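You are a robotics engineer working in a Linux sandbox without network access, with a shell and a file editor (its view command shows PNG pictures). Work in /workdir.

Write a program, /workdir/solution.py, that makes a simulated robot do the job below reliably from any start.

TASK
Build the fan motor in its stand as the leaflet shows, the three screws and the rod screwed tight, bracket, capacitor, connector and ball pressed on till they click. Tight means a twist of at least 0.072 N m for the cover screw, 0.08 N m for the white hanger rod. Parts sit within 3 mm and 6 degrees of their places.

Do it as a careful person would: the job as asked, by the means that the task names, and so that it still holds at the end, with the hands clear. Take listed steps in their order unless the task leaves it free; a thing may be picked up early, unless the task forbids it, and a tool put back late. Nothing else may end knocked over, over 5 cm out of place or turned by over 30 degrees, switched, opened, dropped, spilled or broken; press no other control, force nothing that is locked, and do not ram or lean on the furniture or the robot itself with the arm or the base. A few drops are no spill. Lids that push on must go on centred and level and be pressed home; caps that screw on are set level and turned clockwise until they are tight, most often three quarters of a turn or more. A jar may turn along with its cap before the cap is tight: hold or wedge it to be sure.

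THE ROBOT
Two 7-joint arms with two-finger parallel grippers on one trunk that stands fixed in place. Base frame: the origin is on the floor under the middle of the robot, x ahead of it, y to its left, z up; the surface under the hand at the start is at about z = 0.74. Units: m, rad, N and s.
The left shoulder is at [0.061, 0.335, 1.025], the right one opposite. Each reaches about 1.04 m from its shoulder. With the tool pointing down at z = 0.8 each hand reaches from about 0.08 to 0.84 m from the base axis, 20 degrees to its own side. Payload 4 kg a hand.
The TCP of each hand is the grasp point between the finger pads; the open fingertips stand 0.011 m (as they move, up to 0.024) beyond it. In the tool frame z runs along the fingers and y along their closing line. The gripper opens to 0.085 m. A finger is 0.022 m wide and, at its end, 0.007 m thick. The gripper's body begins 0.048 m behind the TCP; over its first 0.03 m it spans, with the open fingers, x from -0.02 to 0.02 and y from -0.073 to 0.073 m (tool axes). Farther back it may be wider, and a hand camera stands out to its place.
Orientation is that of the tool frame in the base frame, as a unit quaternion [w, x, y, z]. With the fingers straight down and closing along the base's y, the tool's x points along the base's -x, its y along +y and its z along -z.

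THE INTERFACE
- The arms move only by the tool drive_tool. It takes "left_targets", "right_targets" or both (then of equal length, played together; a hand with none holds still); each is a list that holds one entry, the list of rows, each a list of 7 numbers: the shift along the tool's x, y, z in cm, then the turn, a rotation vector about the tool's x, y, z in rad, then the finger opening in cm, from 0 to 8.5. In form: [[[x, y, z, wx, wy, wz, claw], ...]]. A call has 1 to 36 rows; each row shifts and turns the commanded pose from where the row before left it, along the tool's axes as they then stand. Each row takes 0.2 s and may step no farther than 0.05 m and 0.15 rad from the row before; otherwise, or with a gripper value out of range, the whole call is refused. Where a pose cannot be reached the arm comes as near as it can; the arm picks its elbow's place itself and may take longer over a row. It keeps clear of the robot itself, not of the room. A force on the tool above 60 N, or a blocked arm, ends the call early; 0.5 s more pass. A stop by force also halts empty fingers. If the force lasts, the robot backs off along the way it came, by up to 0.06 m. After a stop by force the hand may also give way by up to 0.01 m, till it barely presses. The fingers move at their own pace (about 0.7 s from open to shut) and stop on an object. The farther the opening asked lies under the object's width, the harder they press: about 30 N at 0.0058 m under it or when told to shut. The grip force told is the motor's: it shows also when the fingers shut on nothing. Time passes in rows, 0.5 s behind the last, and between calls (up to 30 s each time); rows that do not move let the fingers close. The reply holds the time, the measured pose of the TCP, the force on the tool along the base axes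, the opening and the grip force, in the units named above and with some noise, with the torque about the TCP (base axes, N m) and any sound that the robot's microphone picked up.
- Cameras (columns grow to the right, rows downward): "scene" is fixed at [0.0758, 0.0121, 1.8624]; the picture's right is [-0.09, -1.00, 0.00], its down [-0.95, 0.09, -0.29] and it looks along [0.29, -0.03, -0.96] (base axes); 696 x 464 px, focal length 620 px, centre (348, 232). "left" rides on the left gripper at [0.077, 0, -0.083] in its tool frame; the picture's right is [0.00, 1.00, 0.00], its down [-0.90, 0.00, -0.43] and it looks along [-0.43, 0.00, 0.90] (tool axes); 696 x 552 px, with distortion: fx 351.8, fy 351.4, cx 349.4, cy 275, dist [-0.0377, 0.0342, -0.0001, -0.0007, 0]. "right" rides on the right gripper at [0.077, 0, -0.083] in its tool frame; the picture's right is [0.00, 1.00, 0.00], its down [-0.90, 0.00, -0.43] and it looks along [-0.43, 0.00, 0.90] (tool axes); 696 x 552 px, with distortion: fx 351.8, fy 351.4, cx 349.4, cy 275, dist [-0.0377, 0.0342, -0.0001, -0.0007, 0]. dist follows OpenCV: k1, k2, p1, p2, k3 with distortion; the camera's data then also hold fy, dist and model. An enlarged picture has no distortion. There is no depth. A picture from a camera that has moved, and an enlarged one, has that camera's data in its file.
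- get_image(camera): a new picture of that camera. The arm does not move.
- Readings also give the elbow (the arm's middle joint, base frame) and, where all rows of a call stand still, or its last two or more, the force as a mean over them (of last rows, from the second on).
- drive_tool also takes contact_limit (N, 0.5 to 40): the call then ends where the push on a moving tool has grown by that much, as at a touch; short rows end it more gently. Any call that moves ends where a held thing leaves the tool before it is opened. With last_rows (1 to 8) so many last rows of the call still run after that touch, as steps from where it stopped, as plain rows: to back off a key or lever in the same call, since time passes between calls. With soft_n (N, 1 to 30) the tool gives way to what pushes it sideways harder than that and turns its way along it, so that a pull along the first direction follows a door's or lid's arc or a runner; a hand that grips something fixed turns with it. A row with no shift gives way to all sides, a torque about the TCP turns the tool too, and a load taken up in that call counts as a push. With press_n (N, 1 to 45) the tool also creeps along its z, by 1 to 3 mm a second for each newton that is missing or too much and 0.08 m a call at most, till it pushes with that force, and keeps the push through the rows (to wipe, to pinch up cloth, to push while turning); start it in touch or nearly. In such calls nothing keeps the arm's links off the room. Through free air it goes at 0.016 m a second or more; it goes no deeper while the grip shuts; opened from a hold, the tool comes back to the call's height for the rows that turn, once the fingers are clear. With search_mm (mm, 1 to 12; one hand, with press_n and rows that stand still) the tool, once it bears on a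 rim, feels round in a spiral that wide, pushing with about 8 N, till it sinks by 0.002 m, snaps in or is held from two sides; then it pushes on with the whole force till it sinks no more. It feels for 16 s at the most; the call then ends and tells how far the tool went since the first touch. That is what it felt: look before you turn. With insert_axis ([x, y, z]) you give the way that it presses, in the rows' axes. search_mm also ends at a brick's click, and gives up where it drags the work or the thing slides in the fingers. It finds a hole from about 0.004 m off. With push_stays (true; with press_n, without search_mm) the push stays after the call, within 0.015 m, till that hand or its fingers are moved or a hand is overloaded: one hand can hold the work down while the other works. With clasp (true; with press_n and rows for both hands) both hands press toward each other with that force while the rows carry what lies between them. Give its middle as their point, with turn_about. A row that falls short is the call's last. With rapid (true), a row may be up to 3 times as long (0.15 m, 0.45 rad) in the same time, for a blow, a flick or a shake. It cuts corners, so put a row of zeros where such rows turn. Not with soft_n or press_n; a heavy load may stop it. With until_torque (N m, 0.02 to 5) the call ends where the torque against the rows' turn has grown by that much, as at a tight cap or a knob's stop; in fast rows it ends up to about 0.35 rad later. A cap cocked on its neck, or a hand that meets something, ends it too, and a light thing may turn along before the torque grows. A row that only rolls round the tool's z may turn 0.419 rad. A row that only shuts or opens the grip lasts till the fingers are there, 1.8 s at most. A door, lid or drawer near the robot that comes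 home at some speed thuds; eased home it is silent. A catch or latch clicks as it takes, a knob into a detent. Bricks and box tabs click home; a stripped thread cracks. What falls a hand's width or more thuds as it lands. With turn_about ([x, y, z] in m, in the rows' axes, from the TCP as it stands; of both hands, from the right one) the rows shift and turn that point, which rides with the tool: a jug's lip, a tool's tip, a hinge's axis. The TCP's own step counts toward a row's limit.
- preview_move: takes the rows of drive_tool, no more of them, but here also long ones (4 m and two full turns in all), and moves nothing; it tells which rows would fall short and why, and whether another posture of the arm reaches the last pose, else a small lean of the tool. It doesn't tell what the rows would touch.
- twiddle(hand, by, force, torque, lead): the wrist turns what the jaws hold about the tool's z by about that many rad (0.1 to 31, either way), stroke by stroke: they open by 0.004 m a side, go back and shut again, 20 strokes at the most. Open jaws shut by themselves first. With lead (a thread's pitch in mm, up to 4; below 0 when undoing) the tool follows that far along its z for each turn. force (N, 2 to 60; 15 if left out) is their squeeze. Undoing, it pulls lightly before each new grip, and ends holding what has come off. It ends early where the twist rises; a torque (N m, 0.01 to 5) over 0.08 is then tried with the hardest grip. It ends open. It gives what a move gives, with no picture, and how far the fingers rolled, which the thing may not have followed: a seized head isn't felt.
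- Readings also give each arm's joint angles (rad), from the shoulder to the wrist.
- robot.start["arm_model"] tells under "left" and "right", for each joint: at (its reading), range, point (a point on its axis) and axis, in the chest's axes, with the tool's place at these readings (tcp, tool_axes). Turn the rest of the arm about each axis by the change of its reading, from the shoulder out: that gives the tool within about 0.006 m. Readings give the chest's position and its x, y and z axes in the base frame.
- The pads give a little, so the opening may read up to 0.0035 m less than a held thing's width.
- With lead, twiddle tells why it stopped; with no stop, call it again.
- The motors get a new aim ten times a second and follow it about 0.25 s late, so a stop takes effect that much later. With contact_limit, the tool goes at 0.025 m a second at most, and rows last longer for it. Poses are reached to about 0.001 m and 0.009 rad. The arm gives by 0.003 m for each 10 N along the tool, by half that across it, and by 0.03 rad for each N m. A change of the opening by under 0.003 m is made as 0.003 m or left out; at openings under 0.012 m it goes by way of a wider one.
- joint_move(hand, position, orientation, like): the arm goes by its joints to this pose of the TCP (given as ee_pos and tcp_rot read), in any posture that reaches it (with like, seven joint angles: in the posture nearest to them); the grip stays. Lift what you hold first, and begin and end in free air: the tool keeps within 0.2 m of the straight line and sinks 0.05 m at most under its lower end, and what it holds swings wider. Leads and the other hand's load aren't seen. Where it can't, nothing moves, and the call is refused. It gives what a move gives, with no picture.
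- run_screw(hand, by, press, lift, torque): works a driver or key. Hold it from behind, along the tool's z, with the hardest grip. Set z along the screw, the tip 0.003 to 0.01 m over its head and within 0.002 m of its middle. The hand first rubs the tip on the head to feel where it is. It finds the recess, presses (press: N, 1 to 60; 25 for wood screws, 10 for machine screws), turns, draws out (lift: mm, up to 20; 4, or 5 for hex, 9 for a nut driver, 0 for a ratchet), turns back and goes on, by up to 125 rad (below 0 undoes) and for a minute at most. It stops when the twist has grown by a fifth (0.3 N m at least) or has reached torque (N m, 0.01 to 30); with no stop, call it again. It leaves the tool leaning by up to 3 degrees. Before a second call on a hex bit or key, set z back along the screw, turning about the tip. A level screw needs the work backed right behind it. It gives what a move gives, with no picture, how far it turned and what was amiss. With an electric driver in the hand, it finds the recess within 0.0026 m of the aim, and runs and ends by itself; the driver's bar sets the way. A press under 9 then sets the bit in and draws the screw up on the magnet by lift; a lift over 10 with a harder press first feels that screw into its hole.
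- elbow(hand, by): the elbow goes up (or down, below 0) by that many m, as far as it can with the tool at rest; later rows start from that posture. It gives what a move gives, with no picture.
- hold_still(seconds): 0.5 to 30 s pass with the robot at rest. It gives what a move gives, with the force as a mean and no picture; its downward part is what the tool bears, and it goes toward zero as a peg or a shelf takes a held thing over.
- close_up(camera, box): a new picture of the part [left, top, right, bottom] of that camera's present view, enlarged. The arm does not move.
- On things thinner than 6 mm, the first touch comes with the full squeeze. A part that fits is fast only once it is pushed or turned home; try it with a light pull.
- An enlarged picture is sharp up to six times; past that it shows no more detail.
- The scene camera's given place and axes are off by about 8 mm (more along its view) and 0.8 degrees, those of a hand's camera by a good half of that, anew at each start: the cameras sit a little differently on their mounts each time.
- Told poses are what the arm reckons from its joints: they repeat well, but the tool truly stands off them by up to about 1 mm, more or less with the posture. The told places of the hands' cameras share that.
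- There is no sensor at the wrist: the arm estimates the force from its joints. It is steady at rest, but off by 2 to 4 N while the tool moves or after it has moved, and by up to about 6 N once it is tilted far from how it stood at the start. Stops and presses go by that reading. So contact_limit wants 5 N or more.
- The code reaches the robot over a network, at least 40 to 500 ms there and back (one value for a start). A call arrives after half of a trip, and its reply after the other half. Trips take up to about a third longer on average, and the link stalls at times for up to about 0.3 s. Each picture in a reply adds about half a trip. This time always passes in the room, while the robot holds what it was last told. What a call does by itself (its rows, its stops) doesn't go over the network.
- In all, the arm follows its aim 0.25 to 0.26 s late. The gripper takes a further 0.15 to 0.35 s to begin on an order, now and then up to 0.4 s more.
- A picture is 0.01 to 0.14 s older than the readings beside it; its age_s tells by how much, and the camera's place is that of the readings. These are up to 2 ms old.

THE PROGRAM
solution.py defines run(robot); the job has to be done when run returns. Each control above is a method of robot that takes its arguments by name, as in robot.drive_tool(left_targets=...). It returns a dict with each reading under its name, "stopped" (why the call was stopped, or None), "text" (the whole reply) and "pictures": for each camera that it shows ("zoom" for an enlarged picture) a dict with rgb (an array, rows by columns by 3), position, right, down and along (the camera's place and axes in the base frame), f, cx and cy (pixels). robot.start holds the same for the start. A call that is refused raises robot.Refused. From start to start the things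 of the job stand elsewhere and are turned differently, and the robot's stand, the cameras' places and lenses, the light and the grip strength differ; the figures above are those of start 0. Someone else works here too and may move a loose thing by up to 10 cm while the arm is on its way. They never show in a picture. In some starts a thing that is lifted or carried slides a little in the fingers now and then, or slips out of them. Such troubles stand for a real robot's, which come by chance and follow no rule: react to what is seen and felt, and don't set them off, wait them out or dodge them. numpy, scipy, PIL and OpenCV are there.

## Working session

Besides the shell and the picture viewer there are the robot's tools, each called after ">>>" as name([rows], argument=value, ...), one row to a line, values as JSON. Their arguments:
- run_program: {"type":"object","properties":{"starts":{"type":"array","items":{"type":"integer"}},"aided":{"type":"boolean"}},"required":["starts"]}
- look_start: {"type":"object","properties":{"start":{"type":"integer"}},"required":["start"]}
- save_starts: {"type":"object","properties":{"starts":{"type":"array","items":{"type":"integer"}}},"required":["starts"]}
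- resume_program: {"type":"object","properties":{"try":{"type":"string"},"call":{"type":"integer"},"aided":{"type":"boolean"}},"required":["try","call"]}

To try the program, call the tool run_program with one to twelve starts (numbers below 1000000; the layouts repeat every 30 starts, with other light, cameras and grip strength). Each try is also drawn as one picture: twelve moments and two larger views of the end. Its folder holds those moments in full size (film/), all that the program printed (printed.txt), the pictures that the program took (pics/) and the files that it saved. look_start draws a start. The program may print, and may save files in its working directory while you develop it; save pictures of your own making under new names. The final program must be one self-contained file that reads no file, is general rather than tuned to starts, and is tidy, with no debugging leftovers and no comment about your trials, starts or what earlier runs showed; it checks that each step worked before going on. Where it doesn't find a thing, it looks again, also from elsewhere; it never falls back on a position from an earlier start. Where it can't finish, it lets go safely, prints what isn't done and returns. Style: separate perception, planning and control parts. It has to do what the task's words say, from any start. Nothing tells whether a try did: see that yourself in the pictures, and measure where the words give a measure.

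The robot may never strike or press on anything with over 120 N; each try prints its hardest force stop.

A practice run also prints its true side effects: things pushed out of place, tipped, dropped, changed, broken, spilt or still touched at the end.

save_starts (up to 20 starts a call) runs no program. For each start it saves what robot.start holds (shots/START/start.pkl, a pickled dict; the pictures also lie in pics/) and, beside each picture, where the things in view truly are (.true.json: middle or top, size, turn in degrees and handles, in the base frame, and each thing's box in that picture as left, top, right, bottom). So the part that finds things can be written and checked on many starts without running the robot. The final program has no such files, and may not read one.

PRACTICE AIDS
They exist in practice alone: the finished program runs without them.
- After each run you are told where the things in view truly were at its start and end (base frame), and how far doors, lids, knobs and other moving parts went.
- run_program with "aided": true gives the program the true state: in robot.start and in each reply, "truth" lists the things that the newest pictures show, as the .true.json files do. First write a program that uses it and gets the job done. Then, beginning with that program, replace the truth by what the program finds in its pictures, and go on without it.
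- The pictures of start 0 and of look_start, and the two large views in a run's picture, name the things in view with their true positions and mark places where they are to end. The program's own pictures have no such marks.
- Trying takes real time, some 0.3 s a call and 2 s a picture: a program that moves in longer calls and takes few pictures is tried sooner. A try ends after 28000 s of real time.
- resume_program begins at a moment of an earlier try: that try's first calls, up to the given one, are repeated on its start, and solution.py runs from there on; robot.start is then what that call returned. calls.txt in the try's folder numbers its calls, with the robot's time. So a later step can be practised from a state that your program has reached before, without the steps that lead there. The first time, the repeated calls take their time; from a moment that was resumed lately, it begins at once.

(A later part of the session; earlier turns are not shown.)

```bash
cd /workdir && cat src/d_perception.py
```

```text
# ======================================================================================
# Perception
# ======================================================================================

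# Spans of log(red / green), log(blue / green) and log brightness against the picture's median.
COLOURS = {
    'light': ((-0.4, 0.4), (-0.4, 0.4), (0.05, 9)),
    'pale': ((-0.13, 0.08), (-0.14, 0.2), (-0.15, 9)),
    'grey': ((-0.13, 0.14), (-0.25, 0.2), (-0.7, 9)),
    'black': ((-0.13, 0.09), (-0.1, 0.22), (-9, -0.25)),
    'blue': ((-9, -0.1), (0.3, 9), (-9, 9)),
    'brass': ((0.0, 0.38), (-9, -0.48), (-9, 9)),
    'lime': ((-0.13, 0.1), (-0.6, 0.15), (-0.5, 9)),
    'copper': ((0.33, 9), (-9, 0), (-9, 9)),
    'brown': ((0.12, 0.45), (-0.4, 0), (-9, -0.12)),
    'green': ((-0.4, -0.13), (-0.2, 0.1), (-0.7, 0.7)),
}
COLOUR_BLUR = 0.03, 0.05, 0.1
LEAST_QUALITY = 0.2

# How far a thing may be expected to be off, along and about x, y and z.
LOOSE = (5 * MM, 5 * MM, 5 * MM, 0.3, 0.3, 0.3)
LEVEL = (5 * MM, 5 * MM, 0.05 * MM, 0.001, 0.001, 0.3)
BUILT_IN = (MM, MM, 0.01 * MM, 0.0005, 0.0005, 0.02)
HELD = (MM, 0.02 * MM, 0.01 * MM, 0.0005, 0.0005, 0.0005)
SWUNG = (MM, 0.02 * MM, 0.01 * MM, 0.0005, 0.03, 0.0005)
SLIPPED = (3 * MM, 0.02 * MM, 3 * MM, 0.0005, 0.2, 0.0005)


class View:
    """An enlarged picture with the place of its camera."""

    def __init__(self, picture, camera_error=Pose(), white=np.ones(3), hands=()):
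        axes = np.array([picture['right'], picture['down'], picture['along']]).T
        self.told = Pose(picture['position'], orthonormal(axes))
        self.camera = self.told @ camera_error
        self.focal, self.centre = picture['f'], np.array([picture['cx'], picture['cy']]) - 0.5
        self.rgb = cv2.GaussianBlur(picture['rgb'].astype(np.float32), (0, 0), 0.9)
        self.size = np.array(self.rgb.shape[1::-1])
        self.white, self.hands, self.maps = white, hands, {}
        self.explain([])

    def project(self, points):
        seen = self.camera.inv() @ points
        return seen[..., :2] / np.maximum(seen[..., 2:], 0.01) * self.focal + self.centre

    def inside(self, pixels):
        return np.all((pixels > 2) & (pixels < self.size - 3), axis=-1)

    def pixel_size(self, point):
        return (self.camera.inv() @ point)[2] / self.focal

    def ground(self, pixels, height):
        rays = np.c_[(pixels - self.centre) / self.focal, np.ones(len(pixels))] @ self.camera.R.T
        return self.camera.p + rays * (height - self.camera.p[2]) / np.minimum(rays[:, 2:], -0.3)

    def colour(self, name):
        """How much each pixel is of that colour, from 0 to 1. Steel is what is greyer than its surroundings."""
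        if name not in self.maps:
            red, green, blue = cv2.split(np.log((self.rgb + 8) / np.float32(self.white)))
            if name == 'steel':
                chroma = np.hypot(red - green, blue - green)
                around = cv2.medianBlur(np.uint8(np.minimum(chroma, 1) * 255), 71) / np.float32(255)
                self.maps[name] = np.clip(0.5 + (0.65 * around - chroma) / 0.06, 0, 1)
            else:
                values = red - green, blue - green, green - np.median(green)
                self.maps[name] = np.prod([np.clip(0.5 + np.minimum(value - low, high - value) / (2 * blur), 0, 1)
                                           for value, (low, high), blur in zip(values, COLOURS[name], COLOUR_BLUR)], 0)
        return self.maps[name]

    def explain(self, things):
        """Takes note of things in the view: they hide edges, and their colours are not those of other things."""
        self.blinds = [thing for thing in [*things, *self.hands] if self.inside(self.project(thing.skin)).any()]
        self.unexplained = np.ones(self.rgb.shape[:2], np.float32)
        for thing in self.blinds:
            if thing.shape is not STRIP and thing not in self.hands:
                pixels, radius = self.project(thing.skin), int(3.5 * MM / self.pixel_size(thing.middle))
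                for pixel in pixels[self.inside(pixels)].astype(int).tolist():
                    cv2.circle(self.unexplained, pixel, radius, 0, -1)

    def grain(self, blur):
        """The direction of the edges near each pixel, as the cosine and sine of twice its angle."""
        blur = round(max(blur, 0.8), 1)
        if blur not in self.maps:
            light = np.log(self.rgb + 30)
            dx, dy = cv2.Sobel(light, -1, 1, 0, scale=1 / 8), cv2.Sobel(light, -1, 0, 1, scale=1 / 8)
            xx, yy, xy = (cv2.GaussianBlur(product.sum(2), (0, 0), blur) for product in (dx * dx, dy * dy, dx * dy))
            self.maps[blur] = np.dstack([xx - yy, 2 * xy]) / (xx + yy + 0.025 ** 2)[..., None]
        return self.maps[blur]

    def project_shifted(self, points, shifts):
        seen = np.float32(self.camera.inv() @ points) + np.float32(shifts @ self.camera.R)[:, None]
        return seen[..., :2] * (np.float32(self.focal) / np.maximum(seen[..., 2:], 0.01)) + np.float32(self.centre)

    def paint_score(self, shape, pose, shifts=np.zeros((1, 3))):
        """How well the colours agree with a thing at each of the shifts, from 0 to 1."""
        scores = []
        for name, shows, points in shape.paints:
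            pixels = self.project_shifted(pose @ points, shifts)
            share = sample(self.colour(name) * self.unexplained, pixels)
            scores.append(((share if shows else 1 - share) * self.inside(pixels)).mean(1))
        return np.prod(scores, axis=0) ** (2 / max(len(scores), 2))

    def edge_score(self, shape, pose, shifts=np.zeros((1, 3)), slack=0.0):
        """The share of a thing's edges that the picture bears out, at each of the shifts."""
        points, directions = self.outline(shape, pose)
        if len(points) < 8:
            return np.zeros(len(shifts))
        du, dv = unit(self.project(points + directions * 0.1 * MM) - self.project(points)).T
        pixels = self.project_shifted(points, shifts)
        grain = sample(self.grain(slack / self.pixel_size(pose.p)), pixels)
        agreement = grain[..., 0] * (dv * dv - du * du) - grain[..., 1] * 2 * du * dv
        return (np.maximum(agreement, 0) ** 2 * self.inside(pixels)).mean(1)

    def outline(self, shape, pose):
        """Points and directions of the edges that this view can show of a thing."""
        edges = shape.outline(pose.inv() @ self.camera.p)
        points, directions = pose @ edges[:, :3], edges[:, 3:] @ pose.R.T
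        clear = np.ones(len(points), bool)
        for blind in self.blinds:
            clear &= ~blind.hides(points, self.camera.p)
        return points[clear], directions[clear]

    def edge_offsets(self, points, directions, reach):
        """How far from each point, across its edge, the picture shows an edge."""
        across = unit(np.cross(directions, points - self.camera.p))
        pixel = self.pixel_size(points.mean(0))
        reach = max(reach / pixel, 2)
        steps = np.arange(-int(reach) - 2, int(reach) + 3)
        pixels = self.project(points[:, None] + across[:, None] * steps[:, None] * pixel)
        profile = sample(self.rgb, pixels)
        slope = length(profile[:, 2:] - profile[:, :-2]) / (profile.mean((1, 2))[:, None] + 30)
        before, here, after = slope[:, :-2], slope[:, 1:-1], slope[:, 2:]
        merit = ((here >= before) & (here > after)) * here * np.exp(-(steps[2:-2] / reach) ** 2)
        best = np.arange(len(points)), merit.argmax(1)
        fine = 0.5 * (before[best] - after[best]) / np.minimum(before[best] - 2 * here[best] + after[best], -1e-6)
        weight = np.clip(merit[best] / 0.1 - 0.3, 0, 1) * self.inside(pixels).all(1)
        return (steps[2:-2][best[1]] + np.clip(fine, -1, 1)) * pixel, across, weight


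def sample(image, pixels):
    flat = np.float32(pixels).reshape(-1, 2)
    rows = np.resize(flat, (len(flat) // 1024 + 1, 1024, 2))
    values = cv2.remap(image, rows, None, cv2.INTER_LINEAR, borderMode=cv2.BORDER_REPLICATE)
    return values.reshape(-1, *image.shape[2:])[:len(flat)].reshape(pixels.shape[:-1] + image.shape[2:])


def fit(shape, pose, views, reach=2 * MM, leeway=LOOSE, axes=np.eye(3)):
    """Moves a thing till its edges lie on those in the views. The leeway says how far it may be
    expected to shift along and to turn about the axes."""
    start, stiffness = pose, (0.3 * MM / np.array(leeway)) ** 2
    for reach in np.geomspace(reach, 0.3 * MM, 7):
        middle = pose @ shape.middle
        rows, offsets, weights = [np.zeros((0, 6))], [[]], [[]]
        for view in views:
            points, directions = view.outline(shape, pose)
            if len(points):
                offset, across, weight = view.edge_offsets(points, directions, reach)
                rows.append(np.c_[across @ axes, np.cross(points - middle, across) @ axes])
                offsets.append(offset)
                weights.append(weight)
        rows, offsets, weights = np.vstack(rows), np.concatenate(offsets), np.concatenate(weights)
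        back = np.r_[(start @ shape.middle - middle) @ axes, turn_vector(start.R @ pose.R.T) @ axes]
        step = np.zeros(6)
        for _ in range(4):
            trust = weights / (1 + ((offsets - rows @ step) / (reach / 3)) ** 2)
            step = np.linalg.solve(rows.T @ (rows * trust[:, None]) + np.diag(stiffness),
                                   rows.T @ (trust * offsets) + stiffness * back)
        pose = pose.turned(turn(axes @ step[3:]), middle).shifted(axes @ step[:3])
    return pose


def quality(shape, pose, views):
    return np.mean([view.edge_score(shape, pose)[0] * (0.1 + 0.9 * view.paint_score(shape, pose)[0] ** 0.5) for view in views])


def grid(low, high, step):
    x, y = np.meshgrid(*(np.arange(low[k], high[k] + step / 2, step) for k in (0, 1)), indexing='ij')
    return np.c_[x.ravel(), y.ravel(), np.zeros(x.size)]


def sightings(view, shape, floor, most, near=None):
    """The likeliest places of a shape that rests at the floor's height: first by colour, then by edges."""
    corners = view.ground(view.size * np.array([[0, 0], [0, 1], [1, 0], [1, 1]]), floor)
    coarse, fine = np.clip(shape.size / 5, 2 * MM, 6 * MM), max(0.7 * MM, shape.size / 50)
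    low, high = (corners.min(0), corners.max(0)) if near is None else (near[0] - near[1], near[0] + near[1])
    places = grid(low, high, coarse) + Z * floor
    pixels, across = view.project(places), int(2.5 * shape.size / view.pixel_size(places.mean(0)))
    nearby = cv2.blur(view.colour(shape.paints[0][0]) * view.unexplained, (across, across))
    places = places[view.inside(pixels) & (sample(nearby, pixels) > 0.015)]
    nudges = grid(-coarse * np.ones(2), coarse * np.ones(2), fine)
    found = []
    for lie in shape.lies if len(places) else ():
        period = 2 * np.pi / shape.turns if shape.turns else 2 * np.pi * (0.1 < lie.tilt < 3)
        count = int(period * shape.size / (2 * coarse)) + 1
        yaws = np.arange(count) * period / count
        scores = np.array([view.paint_score(shape, upright((0, 0, 0), yaw) @ lie, places) for yaw in yaws])
        for _ in range(most):
            best = scores.max(0).argmax()
            place, fitness = places[best], scores[:, best].copy()
            if fitness.max() < 0.25:
                break
            scores[:, length(places - place) < max(0.8 * shape.size, 3 * coarse)] = 0
            steps = int(coarse / fine) + 1 if period else 1
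            trials = []
            for yaw in yaws[fitness >= 0.7 * fitness.max()]:
                for offset in ((np.arange(steps) + 0.5) / steps - 0.5) * period / count:
                    pose = upright(place, yaw + offset) @ lie
                    score = view.edge_score(shape, pose, nudges, fine / 2) + 0.3 * view.paint_score(shape, pose, nudges)
                    trials.append((score.max(), pose.shifted(nudges[score.argmax()])))
            found.append(max(trials, key=lambda trial: trial[0])[1])
    return found


def fitted(shape, start, views, reach, leeway=LOOSE, axes=np.eye(3)):
    pose = fit(shape, start, views, reach, leeway, axes)
    return Thing(shape, pose, quality(shape, pose, views))


def settle(shape, pose, views, bench):
    """Fits a loose thing: level on a board or on the bare bench, or leaning if that explains the views better."""
    pivot, footing = pose @ shape.paints[0][2].mean(0), Thing(shape, pose).footing
    sight = (pivot - views[0].camera.p) / (pivot - views[0].camera.p)[2]
    flatten = swing(footing.axis, Z)
    level, footing = pose.turned(flatten, pivot), footing.turned(flatten, pivot)
    around = (pose @ shape.middle) * [1, 1, 0] + ring_points(shape.size + 3 * MM, bench, 2 * MM)
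    bare = float(sample(views[0].colour('green'), views[0].project(around)).mean())
    floors = [bench + BOARD_HEIGHT] * (bare < 0.9) + [bench] * (bare > 0.2)
    best = finest(fitted(shape, level.shifted(sight * (floor - footing.p[2])), views, 2 * MM, LEVEL) for floor in floors)
    if shape.leans and 0.03 < best.quality < (0.8 if bare > 0.1 else 0.45):
        starts = [pose] + [level.turned(turn(heading(k * np.pi / 4) * shape.leans), pivot) for k in range(8)]
        tilted = finest(fitted(shape, start, views, 2 * MM) for start in starts)
        if tilted.quality > best.quality + 0.07:
            return tilted
    return best


def finest(things):
    return max(things, key=lambda thing: thing.quality, default=None)


def spot(shape, guess, views):
    """The pose of a thing that is known to within a few millimetres."""
    shifts = np.array(list(itertools.product(np.arange(-4, 4.1, 0.8) * MM, repeat=3)))
    scores = sum(view.edge_score(shape, guess, shifts, 0.4 * MM) for view in views)
    return fit(shape, guess.shifted(shifts[scores.argmax()]), views, MM, (3 * MM,) * 3 + (0.05,) * 3)


def held_pose(thing, tool, view, may_slide):
    """Where a thing is between the fingers. One view tells little of depth, so the thing is taken to have
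    slid or turned only where that clearly explains the picture better."""
    shape = thing.shape

    def score(pose):
        return view.edge_score(shape, pose)[0]

    kept = fit(shape, thing.pose, [view], 1.5 * MM, SWUNG if shape is SCREW or shape.size > 0.035 else HELD, tool.R)
    starts = [kept]
    if score(kept) < 0.7:
        starts += [thing.pose.turned(turn(tool.R[:, 1] * tilt * DEG), tool @ (Z * 0.015)).shifted(tool.R @ [x * MM, 0, z * MM])
                   for tilt, x, z in itertools.product((-12, 0, 12), (-4, 0, 4), (0, 4) if may_slide else (0,))]
    leeway = SLIPPED if may_slide else SLIPPED[:2] + HELD[2:3] + SLIPPED[3:]
    moved = max((fit(shape, start, [view], 2 * MM, leeway, tool.R) for start in starts), key=score)
    return moved if score(moved) > score(kept) + 0.1 else kept


def recognise(views, shapes, bench, known):
    """The things of these shapes that the views show, beside the known ones. Large things come first, so
    that no part of one is taken for a small thing."""
    found = []
    for shape in sorted(set(shapes), key=lambda shape: -shape.size):
        count, others, candidates = shapes.count(shape), [*known, *found], []
        for view in views:
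            view.explain(others)
            for pose in sightings(view, shape, bench + BOARD_HEIGHT, count + 2):
                if possible(Thing(shape, pose), others):
                    candidates.append(settle(shape, pose, [view], bench))
        for thing in sorted(candidates, key=lambda thing: -thing.quality):
            if count and thing.quality > LEAST_QUALITY and possible(thing, [*known, *found]):
                found.append(thing)
                count -= 1
    return found


def possible(thing, others):
    """Whether a thing can be where it seems to be. A screw only stands in its strip."""
    if thing.shape is SCREW and thing.pose.tilt < 0.5:
        if not any(other.shape is STRIP and other.distance(thing.pose.p) < 5 * MM for other in others):
            return False
    return not any(clash(thing, other) for other in others)


def clash(a, b):
    """Whether two things would take up the same room."""
    if a.shape is b.shape:
        return length(a.middle - b.middle) < 0.8 * a.shape.size
    if {a.shape, b.shape} == {SCREW, STRIP} or length(a.middle - b.middle) > a.shape.size + b.shape.size:
        return False
    small, large = sorted((a, b), key=lambda thing: thing.shape.size)
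    above = small.middle + Z * np.arange(0, 0.06, 3 * MM)[:, None]
    return large.distance(above).min() < 0 or (large.distance(small.skin) < -MM).mean() > 0.15


def right_way_up(thing, view):
    """The capacitor's larger line of print is the one nearer to its top."""
    if thing.shape is not CAPACITOR or thing.pose.tilt < 0.8:
        return thing
    face = spots(np.arange(-13, 13, 0.25), [8], np.linspace(3, 23, 100))
    ink = sample(view.rgb[..., 1], view.project(thing.pose @ face)).reshape(-1, 100).std(0)
    rows = np.flatnonzero(ink > 0.5 * ink.max())
    if np.diff(rows, append=0).argmax() < len(rows) / 2:
        return thing
    return Thing(CAPACITOR, thing.pose.turned(turn(thing.pose.R[:, 1] * np.pi), thing.middle), thing.quality)


class Ground:
    """The top of the bench and of the boards near a thing: what does not show green is taken for a board."""

    def __init__(self, view, point, bench):
        self.bench, self.low = bench, point[:2] - 50 * MM
        cells = grid(self.low, self.low + 100 * MM, MM) + Z * (bench + BOARD_HEIGHT)
        bare = sample(view.colour('green'), view.project(cells)).reshape(101, 101) > 0.5
        self.gap = np.pad(ndimage.distance_transform_edt(ndimage.median_filter(bare, 3)), 1) * MM

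    def distance(self, points):
        gap = self.gap[tuple(np.clip(np.round((points[:, :2] - self.low) / MM).astype(int) + 1, 0, 102).T)]
        above = points[:, 2] - self.bench - BOARD_HEIGHT
        return np.minimum(np.where(gap > 0, np.hypot(gap, np.maximum(above, 0)), above), above + BOARD_HEIGHT)


def find_stand(view, bench, near=None):
    """The lower cover, as a camera sees it that may sit some millimetres off its told place."""
    starts = [pose.shifted(unit(view.camera.p - pose.p) * depth * MM)
              for pose in sightings(view, LOWER_COVER, bench, 2, near) for depth in (-10, -5, 0, 5, 10)]
    stand = finest(fitted(LOWER_COVER, start, [view], 2.5 * MM) for start in starts)
    if stand is None or stand.quality < 0.4:
        return None
    return stand.pose @ upright((0, 0, 0), wrap(stand.pose.yaw, EAR_ANGLES[1]) - stand.pose.yaw)


def calibrate(views, stands, rim=None):
    """How a camera sits off its told place, from where the lower cover seems to be in its views; and where
    that cover is. The height of the rim, if known, settles what the views leave open."""
    marks = np.array([heading(angle) * EAR_RADIUS for angle in EAR_ANGLES])
    seen = [(view.camera.inv() @ stand) @ marks for view, stand in zip(views, stands)]

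    def unpack(x):
        return Pose(x[:3], turn(x[3:6])), upright([x[6], x[7], rim or x[8]], x[9])

    def misses(x):
        error, cover = unpack(x)
        return np.concatenate([((view.told @ error) @ points - cover @ marks).ravel()
                               for view, points in zip(views, seen)] + [x[:6] * 0.01])

    result = least_squares(misses, np.r_[np.zeros(6), stands[0].p, stands[0].yaw], x_scale=MM)
    return *unpack(result.x), np.abs(result.fun).max()


def white_of(view, stand):
    """The colour that white has in a camera's pictures, from the lower cover's rim."""
    rim = np.median(sample(view.rgb, view.project(stand @ band(0, 65.5))), 0)
    return rim / rim[1]
```

```bash
cd /workdir && cat src/e_planning.py
```

```text
# ======================================================================================
# Planning
# ======================================================================================

class Failure(Exception):
    """A step did not work out."""


WRIST_TO_TCP, ARM_REACH, ARM_FOLDED = 0.3095, 0.712, 0.27


class Linkage:
    """Kinematics of one arm."""

    def __init__(self, model, chest, side):
        self.chest, self.side, self.limits = chest, side, np.array(model['range'])
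        self.at, self.points, self.axes = np.array(model['at']), np.array(model['point']), unit(np.array(model['axis']))
        self.shoulder = chest @ np.r_[self.points[0, :2], self.points[1, 2]]
        self.tool = Pose(model['tcp'], orthonormal(np.array(model['tool_axes']).T))

    def forward(self, joints):
        p, R, points, axes = self.chest.p, self.chest.R, [], []
        for point, axis, angle in zip(self.points, self.axes, joints - self.at):
            points.append(p + R @ point)
            axes.append(R @ axis)
            R = R @ turn(axis * angle)
            p = points[-1] - R @ point
        return Pose(p, R) @ self.tool, np.array(points), np.array(axes)

    def wrist(self, tool):
        """The way from the shoulder to the wrist."""
        return tool.p - tool.axis * WRIST_TO_TCP - self.shoulder

    def azimuth(self, point):
        return bearing_of(point - self.shoulder)

    def roll(self, tool):
        """How far the hand's camera is turned from the side away from the shoulder."""
        return wrap(lean_and_bearing(tool)[1] - bearing_of(self.wrist(tool)))

    def spans(self, tool):
        return ARM_FOLDED < length(self.wrist(tool)) < ARM_REACH

    def posture(self, goal):
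        """Joint angles that reach the goal with the elbow up, or None."""
        if not self.spans(goal):
            return None
        joints = np.array([-self.side * bearing_of(self.wrist(goal)), 0.5, 0, 1.6, 0, 1.1, -self.side * self.roll(goal)])
        for _ in range(20):
            pose, points, axes = self.forward(joints)
            error = np.r_[goal.p - pose.p, turn_vector(goal.R @ pose.R.T)]
            if length(error) < 3 * MM:
                return joints if np.all(np.abs(joints) < self.limits[:, 1] - 0.1) else None
            jacobian = np.vstack([np.cross(axes, pose.p - points).T, axes.T]) * [1, 1, 0, 1, 1, 1, 1]
            step = np.linalg.solve(jacobian.T @ jacobian + 1e-4 * np.eye(7), jacobian.T @ error)
            joints += step * min(1, 0.5 / np.abs(step).max())
        return None

    def reaches(self, *goals):
        return all(map(self.spans, goals)) and all(self.posture(goal) is not None for goal in goals)

    def drawn_in(self, tool):
        """The pose, brought towards the shoulder as far as the arm needs."""
        wrist = self.wrist(tool)
        excess = np.hypot(*wrist[:2]) - np.sqrt(max((ARM_REACH - 5 * MM) ** 2 - wrist[2] ** 2, 0))
        return tool.shifted(-heading(bearing_of(wrist)) * max(excess, 0))

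    def line(self, start, goal, step, turn_step=0.14):
        """Poses on the straight way to the goal, rolling the way that the wrist has room for."""
        (lean, bearing), (new_lean, new_bearing) = lean_and_bearing(start), lean_and_bearing(goal)
        roll = wrap(new_bearing - bearing)
        if abs(roll) > 0.3:
            roll = bearing_of(self.wrist(goal)) + self.roll(goal) - bearing_of(self.wrist(start)) - self.roll(start)
        shift, tip = goal.p - start.p, new_lean - lean
        count = int(max(length(shift) / step, (abs(roll) + length(tip)) / turn_step)) + 1
        weights = np.ones(count) if count < 3 else np.r_[0.4, np.ones(count), 0.4]
        return [Pose(start.p + t * shift, turn(lean + t * tip) @ pointing_down(Z, bearing + t * roll).R)
                for t in np.cumsum(weights) / weights.sum()]


class Scene:
    """What is known to be where."""

    def __init__(self):
        self.motor = None       # the lower cover's pose
        self.loose, self.fixtures, self.built = [], [], {}

    @property
    def bench(self):
        return self.motor.p[2] - RIM_HEIGHT if self.motor else BENCH_TOP

    @property
    def things(self):
        return [*self.loose, *self.fixtures, *self.built.values()]

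    def near(self, point, radius, but=None):
        return [thing for thing in self.things
                if thing is not but and length(thing.middle - point) < radius + thing.shape.size]

    def free_spots(self, shape, near, but=None):
        """Places on the boards with room round them, the best first."""
        spots_ = [self.motor.p * [1, 1, 0] + [x, y * side, self.bench + BOARD_HEIGHT] for side in (-1, 1)
                  for x in np.arange(-0.11, 0.11, 0.015) for y in np.arange(0.17, 0.42, 0.015)]
        others = [thing for thing in self.things if thing is not but]
        gaps = np.min([thing.distance(np.array(spots_) + Z * 7 * MM) for thing in others], axis=0) - shape.size
        merit = np.minimum(gaps, 0.045) - 0.08 * length(spots_ - near)
        return [spots_[k] for k in np.argsort(-merit) if gaps[k] > 0.01]


def room(points, things, enough=0.03):
    """The least distance of the points from the things, as far as it is less than enough."""
    for thing in things:
        offsets = points - thing.middle
        near = points[np.einsum('ij,ij->i', offsets, offsets) < (thing.shape.size + max(enough, 0)) ** 2]
        if len(near):
            enough = min(enough, thing.distance(near).min())
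    return enough


def crowding(gap, wanted):
    """The cost of having less room than wanted."""
    return 3 * max(0, 1 - gap / wanted) ** 2


def cheapest(options, judge):
    """The best of (cost, option) pairs. The judge gives a further cost and a result, or None for no good."""
    least, best = np.inf, None
    for cost, option in sorted(options, key=lambda pair: pair[0]):
        if cost >= least - 0.1:
            break
        verdict = judge(option)
        if verdict and cost + verdict[0] < least:
            least, best = cost + verdict[0], verdict[1]
    return least, best


def route(arm, start, goal, outline, things, floor):
    """Waypoints up, across and down for a hand whose outline, with what it holds, is given in its tool frame."""
    def clear(a, b, margin):
        way = arm.line(a, b, 15 * MM, 0.15)
        points = np.vstack([pose @ outline for pose in way])
        return all(map(arm.spans, way)) and points[:, 2].min() > floor + margin and room(points, things, margin) >= margin

    ends = min(room(pose @ outline, things) for pose in (start, goal))
    for margin in (20 * MM, 8 * MM):
        for height in max(start.p[2], goal.p[2]) + np.array([0, 0.02, 0.04, 0.07, 0.1, 0.14, 0.19, 0.25, 0.32]):
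            up, over = (arm.drawn_in(pose.shifted(Z * (height - pose.p[2]))) for pose in (start, goal))
            near = length((goal.p - start.p)[:2]) < 15 * MM and np.trace(goal.R.T @ start.R) > 2.97
            slight = min(ends - MM, 2 * MM)
            if clear(up, over, slight if near else margin) and clear(start, up, slight) and clear(over, goal, slight):
                return [pose for pose, last in ((up, start), (over, goal)) if length(pose.p - last.p) > MM] + [goal]
    raise Failure(f'there is no free way to {goal.p.round(3)}')


def viewpoint(arm, wish, outline, things, point, distance, slant):
    """A tool pose from which the hand's camera sees the point from that distance and slant; if it can be,
    with the camera on the side of the wished bearing."""
    azimuth = arm.azimuth(point)
    others = [thing for thing in things if thing.distance(point[None])[0] > 12 * MM]

    def judge(option):
        bearing, lean, farther = option
        eye = point + (distance + farther) * (heading(bearing) * np.sin(slant) + Z * np.cos(slant))
        tool = pointing_down(Z, bearing)
        tool = leaning(tool.shifted(eye - tool @ CAMERA_ON_TOOL.p), azimuth + np.pi, lean, eye)
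        seen = (tool @ CAMERA_ON_TOOL).inv() @ point
        if not arm.spans(tool) or not -0.45 < seen[1] / seen[2] < 0.33 or abs(seen[0] / seen[2]) > 0.5:
            return None
        if room(tool @ outline, things) < 15 * MM or not arm.reaches(tool):
            return None
        return 2 * any(thing.hides(point[None], eye)[0] for thing in others), tool

    bearings = [wish] + [azimuth + k * 30 * DEG for k in range(-5, 6)]
    options = [(1.5 * abs(wrap(bearing - wish)) + 2 * lean + 12 * farther, (bearing, lean, farther))
               for bearing in bearings for lean in np.arange(0, 41, 8) * DEG for farther in (0, 0.03, 0.07, 0.12)]
    tool = cheapest(options, judge)[1]
    if tool is None:
        raise Failure(f'{point.round(3)} cannot be looked at')
    return tool


# A way to take a thing that rests in one of its lies. Figures are in mm, in the frame of its footing: the
# width between the pads, the heights that the fingertips may have, the point between them and its shifts
# along the pads, and the bearings of the camera's side in degrees.
Hold = namedtuple('Hold', 'width tips centre shifts bearings leans', defaults=[(0, 0), (0,), range(0, 360, 15), 30])
Grasp = namedtuple('Grasp', 'hand tool width opening')

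ACROSS_X, ACROSS_Y = (90, 270), (0, 180)

# Holds with which an upright part can be put into the motor.
WORKING_HOLDS = {
    BEARING: [Hold(35, (2.5, 4.5, 7))],
    RING: [Hold(11, (1.5,), 56.5 * heading((k + 90) * DEG)[:2], bearings=(k, k + 180), leans=0) for k in range(0, 360, 20)],
    STATOR: [Hold(14.8, (62, 72), leans=50)],
    SPACER: [Hold(21.5, (1.8, 3.5, 5.5), leans=40)],
    UPPER_COVER: [Hold(45, (25.5, 28))],
    SCREW: [Hold(8.8, (11.5,), leans=0)],
    COLLAR: [Hold(21.5, (5, 8, 11), shifts=(0, -6, 6))],
    BRACKET: [Hold(21.6, (4.5, 7), bearings=[k + j for k in ACROSS_X for j in (0, -15, 15, -30, 30)])],
    CAPACITOR: [Hold(34, (10, 14), bearings=ACROSS_X, shifts=(0, -5, 5))],
    CONNECTOR: [Hold(28, (8.5, 11), bearings=ACROSS_X, shifts=(0, -5, 5))],
    ROD: [Hold(21.8, (72,))],
    BELL: [Hold(32, (58, 61))],
    BALL: [Hold(46.8, (8, 12))],
}

# Holds by the foot of a lying part, which leave its top free for the other hand.
PASSING_HOLDS = {
    SCREW: [Hold(5, (0.7,), (-13, 0), bearings=ACROSS_Y, leans=0)],
    CAPACITOR: [Hold(34, (3, 5, 8), (0, 14), bearings=ACROSS_X, leans=30)],
}

# Holds that only serve to lay a part down where there is more room; upright and lying.
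SHIFTING_HOLDS = {
    (SCREW, True): [Hold(8.8, (0.7, 2.5), (x, 0), bearings=ACROSS_Y, leans=10) for x in (0, 8, 15)]
    + [Hold(20, (0.7,), bearings=ACROSS_X, shifts=(0, -7, 7), leans=10)],
    (CAPACITOR, True): [Hold(34, (3, 8, 11), bearings=ACROSS_X, shifts=(0, -10, 10, -16, 16)),
                        Hold(26, (3, 8, 11), bearings=ACROSS_Y, shifts=(0, -10, 10, -18, 18))],
    (CAPACITOR, False): [Hold(16, (12, 18), bearings=ACROSS_Y, shifts=(0, -10, 10))],
    (CONNECTOR, False): [Hold(16, (8, 12), bearings=ACROSS_Y, shifts=(0, -10, 10))],
    (BRACKET, False): [Hold(39.4, (1.5,), (0, y), bearings=ACROSS_X) for y in (0, -25, 25)],
}


def tool_poses(holds, footing):
    """All tool poses that the holds allow, with their costs and widths."""
    for hold in holds:
        width, leans = hold.width * MM, range(-hold.leans, hold.leans + 1, 10)
        for (rank, tips), shift, bearing, lean in itertools.product(enumerate(hold.tips), hold.shifts, hold.bearings, leans):
            contact = np.r_[hold.centre, tips + 4] * MM + heading(bearing * DEG) * shift * MM
            tool = pointing_down(contact + Z * (finger_length(width) - 4 * MM), bearing * DEG)
            tool = footing @ leaning(tool, bearing * DEG, lean * DEG, contact)
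            yield 0.3 * rank + 0.08 * abs(shift) + 0.05 * abs(lean) + 1.2 * angle_between(tool.axis, -Z), tool, width


def plan_grasp(hands, thing, holds, scene, ground, sequel):
    """The best grasp of a thing. The sequel gives the cost of going on from a grasp, or None."""
    others = scene.near(thing.middle, 0.2, but=thing)

    def judge(grasp):
        hand, tool, width, opening = grasp
        if not hand.arm.spans(tool):
            return None
        wide, shut = gripper(tool, opening).skin, gripper(tool, width + 2 * MM).skin
        sunk = wide + tool.axis * (finger_length(width) - finger_length(opening))
        if ground.distance(sunk).min() < 0.4 * MM or room(shut, [thing], MM) < -0.4 * MM:
            return None
        gap = room(np.vstack([wide, shut]), others, 6 * MM)
        if gap > 0.8 * MM:
            gap = room(np.vstack([wide + Z * lift * MM for lift in (0, 5, 12, 24, 45)]), [thing, *others], gap)
        if gap < 0.8 * MM or not hand.arm.reaches(tool, above(tool, thing)):
            return None
        further = sequel(grasp)
        return None if further is None else (further + crowding(gap, 5 * MM), grasp)

    options = [(cost + 0.25 * abs(hand.arm.roll(tool)) + 0.4 * narrow + hand.reluctance(thing.middle),
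                Grasp(hand, tool, width, width + play * MM))
               for cost, tool, width in tool_poses(holds, thing.footing) for hand in hands
               for narrow, play in enumerate((14, 8, 4.5))]
    return cheapest(options, judge)[1]


def above(tool, thing):
    """The pose from which the fingers go down over a thing, and to which they lift it."""
    return tool.shifted(Z * max(thing.skin[:, 2].max() + 0.035 - tool.p[2], 0.03))


def plan_setting(arm, carried, opening, seat, things, rise, slack, turns, now=None):
    """The best tool pose for putting a part on its seat, given its pose in the tool. The part comes down from
    that rise, and the fingers may be stopped as far above as the slack."""
    def judge(tool):
        if not arm.spans(tool):
            return None
        outline = gripper(tool, opening).skin
        gap = room(np.vstack([outline + Z * lift for lift in np.linspace(slack, rise, 4)]), things, 3 * MM)
        if gap < -0.3 * MM or not arm.reaches(tool, tool.shifted(Z * rise)):
            return None
        return crowding(gap + MM, 4 * MM), tool

    yaws = np.arange(turns or 18) * 2 * np.pi / (turns or 18)
    tools = [seat @ upright((0, 0, 0), yaw) @ carried.inv() for yaw in yaws]
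    if now:
        tools = sorted(tools, key=lambda tool: -np.trace(tool.R.T @ now.R))[:1]
    return cheapest([(0.25 * abs(arm.roll(tool)), tool) for tool in tools], judge)


def plan_meeting(giver, taker, scene, fits):
    """Where one hand shows the top of a part to the other, each leaning to its own side; and the taker's
    pose in the part's frame. The taker closes across the giver's fingers, if the part allows."""
    shape, carried, width = giver.load
    hold, things = WORKING_HOLDS[shape][0], scene.things
    inward = carried.inv().axis * [1, 1, 0]
    taken_width = hold.width * MM
    origin = Z * (hold.tips[0] * MM + finger_length(taken_width))
    bearings = np.array(hold.bearings) * DEG if shape.turns else bearing_of(inward) + np.array([-1, 1]) * np.pi / 2

    def judge(option):
        spot, towards, lean, bearing = option
        top = heading(towards) * np.sin(lean) + Z * np.cos(lean)
        fingers = heading(towards) * np.cos(lean) - Z * np.sin(lean)
        R = np.c_[fingers, np.cross(top, fingers), top] @ turn(-Z * bearing_of(inward))
        part, grip = Pose(spot - R @ shape.middle, R), pointing_down(origin, bearing)
        showing, taking = part @ carried.inv(), part @ grip
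        if not (giver.arm.spans(showing) and taker.arm.spans(taking)):
            return None
        giving, outline = gripper(showing, width + 8 * MM), gripper(taking, taken_width + 10 * MM).skin
        gap = room(np.vstack([giving.skin, outline]), things, 0.04)
        if gap < 0.02 or room(outline, [giving], MM) < 0.5 * MM or outline[:, 2].min() < scene.bench + 0.04:
            return None
        if not (giver.arm.reaches(showing) and taker.arm.reaches(taking, *backed_off(taking))) or not fits(grip):
            return None
        return crowding(gap, 0.04) + 0.25 * (abs(giver.arm.roll(showing)) + abs(taker.arm.roll(taking))), (showing, grip)

    spots_ = [scene.motor.p + [x, y, z] for x in (-0.1, -0.03, 0.04) for y in (-0.3, -0.2, 0.2) for z in (0.04, 0.08, 0.13)]
    options = [(12 * (spot[2] - scene.bench) + 3 * abs(spot[1]) + abs(swerve) + 2 * abs(lean - 45) * DEG,
                (spot, taker.side * np.pi / 2 + swerve, lean * DEG, bearing))
               for spot in spots_ for swerve in (0, -0.4, 0.4) for lean in (45, 35, 55) for bearing in bearings]
    return cheapest(options, judge)[1]


def backed_off(taking):
    """Two poses from which the taker looks at a part that is shown to it; it goes in from the second."""
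    return taking @ Pose([-0.05, 0, -0.06]), taking @ Pose([0, 0, -0.035])


WRIST_ROLL = 2.8


def plan_screw_strokes(hands, screw, motor):
    """The hand that turns a screw, how far beside its TCP it holds the head, and the bearings between which
    it turns. The head is held near the pads' edge, so that they stay clear of the cover's dome."""
    def judge(option):
        hand, offset, middle = option
        roll = hand.arm.roll(screw_tool(screw, offset, middle))
        first, last = middle + min(np.pi / 2, WRIST_ROLL - roll), middle - min(np.pi / 2, WRIST_ROLL + roll)
        if not hand.arm.reaches(*(screw_tool(screw, offset, b).shifted(Z * 0.03) for b in (first, middle, last))):
            return None
        return last - first + np.pi, (hand, offset, first, last)

    outward = bearing_of(screw.p - motor.p)
    return cheapest([(0.5 * rank + length(screw.p - hand.arm.shoulder), (hand, offset, middle))
                     for rank, hand in enumerate(hands)
                     for offset, middle in ((-7 * MM, outward), (7 * MM, outward + np.pi))], judge)[1]


def screw_tool(screw, offset, bearing, lift=0.0):
    """The tool pose with its fingertips just above the underside of a seated screw's head."""
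    return pointing_down(screw.p - heading(bearing) * offset + Z * (15.4 * MM + finger_length(9 * MM) + lift), bearing)


def plan_rod_turning(hands, rod, bracket, things):
    """The hand that turns the rod with its pose, and the hand that holds the bracket's end with its pose."""
    def judge(option):
        turner, holder, tilt, flip = option
        turning = pointing_down(rod.p + Z * 0.108, turner.arm.azimuth(rod.p))
        contact, towards = np.array([0, holder.side * 28, 6]) * MM, holder.side * np.pi / 2
        holding = bracket @ leaning(pointing_down(contact + Z * 16 * MM, towards + flip), towards, tilt, contact)
        waiting = holding @ Pose(-Z * 0.05)
        gap = room(np.vstack([gripper(pose, 56 * MM).skin for pose in (holding, waiting)]), things, 5 * MM)
        if gap < 2 * MM or not turner.arm.reaches(turning.shifted(Z * 0.04)) or not holder.arm.reaches(holding, waiting):
            return None
        return crowding(gap, 5 * MM), (turner, turning, holder, holding)

    return cheapest([(4 * length(rod.p - turner.arm.shoulder) + flip / 2 + abs(tilt - 60) * DEG,
                      (turner, holder, tilt * DEG, flip))
                     for turner, holder in (hands, hands[::-1]) for tilt in (60, 50, 70) for flip in (0, np.pi)], judge)[1]


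# A step of the leaflet. The part is set on its mate, at that offset (mm); it enters at the height of the
# mouth, counts as in when it stops within the entry above its seat, and the fingers may stop it that high.
Step = namedtuple('Step', 'name shape mate offset mouth entry finish')


def leaflet_steps():
    screws = [Step(f'screw {k + 1}', SCREW, 'upper cover', (*(EAR_RADIUS / MM * heading(angle))[:2], -4.7), 10.3, 9.5,
                   'tighten screw') for k, angle in enumerate(EAR_ANGLES)]
    return [
        Step('lower bearing', BEARING, 'lower cover', (0, 0, -23.5), -16, 6.5, None),
        Step('rotor ring', RING, 'lower cover', (0, 0, -7), 0, 9, None),
        Step('stator', STATOR, 'lower bearing', (0, 0, 2.5), 23, 4, None),
        Step('spacer', SPACER, 'stator', (0, 0, 33), 104, 4, None),
        Step('upper bearing', BEARING, 'stator', (0, 0, 43), 104, 4, None),
        Step('upper cover', UPPER_COVER, 'lower cover', (0, 0, 0), 72, 3, None),
        *screws,
        Step('collar', COLLAR, 'stator', (0, 0, 54), 104, 6, None),
        Step('bracket', BRACKET, 'stator', (0, 0, 72), 104, 8, 'snap'),
        Step('capacitor', CAPACITOR, 'bracket', (0, 26, 3), 9, 4.5, 'snap'),
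        Step('connector', CONNECTOR, 'bracket', (0, -26, 3), 9, 4.5, 'snap'),
        Step('rod', ROD, 'stator', (0, 0, 87), 104, 13, 'tighten rod'),
        Step('bell', BELL, 'rod', (0, 0, -23), 118, 22, None),
        Step('ball', BALL, 'rod', (0, 0, 100), 118, 10, 'snap'),
    ]


def seat_of(step, scene):
    """Where a part is to end: under the place where it enters its mate, and square with the motor."""
    mate = scene.built[step.mate]
    x, y, z = np.array(step.offset) * MM
    mouth = mate.pose @ np.array([x, y, step.mouth * MM])
    return upright([*mouth[:2], mate.pose.p[2] + z], mate.pose.yaw if mate.shape.turns else scene.motor.yaw)


def depth_of(step):
    """How far a part goes in."""
    return (step.mouth - step.offset[2]) * MM


def rise_of(step):
    """How far above its seat a part waits, and is looked at, before it goes in."""
    return depth_of(step) + (14 if step.shape is SCREW else 8) * MM
```

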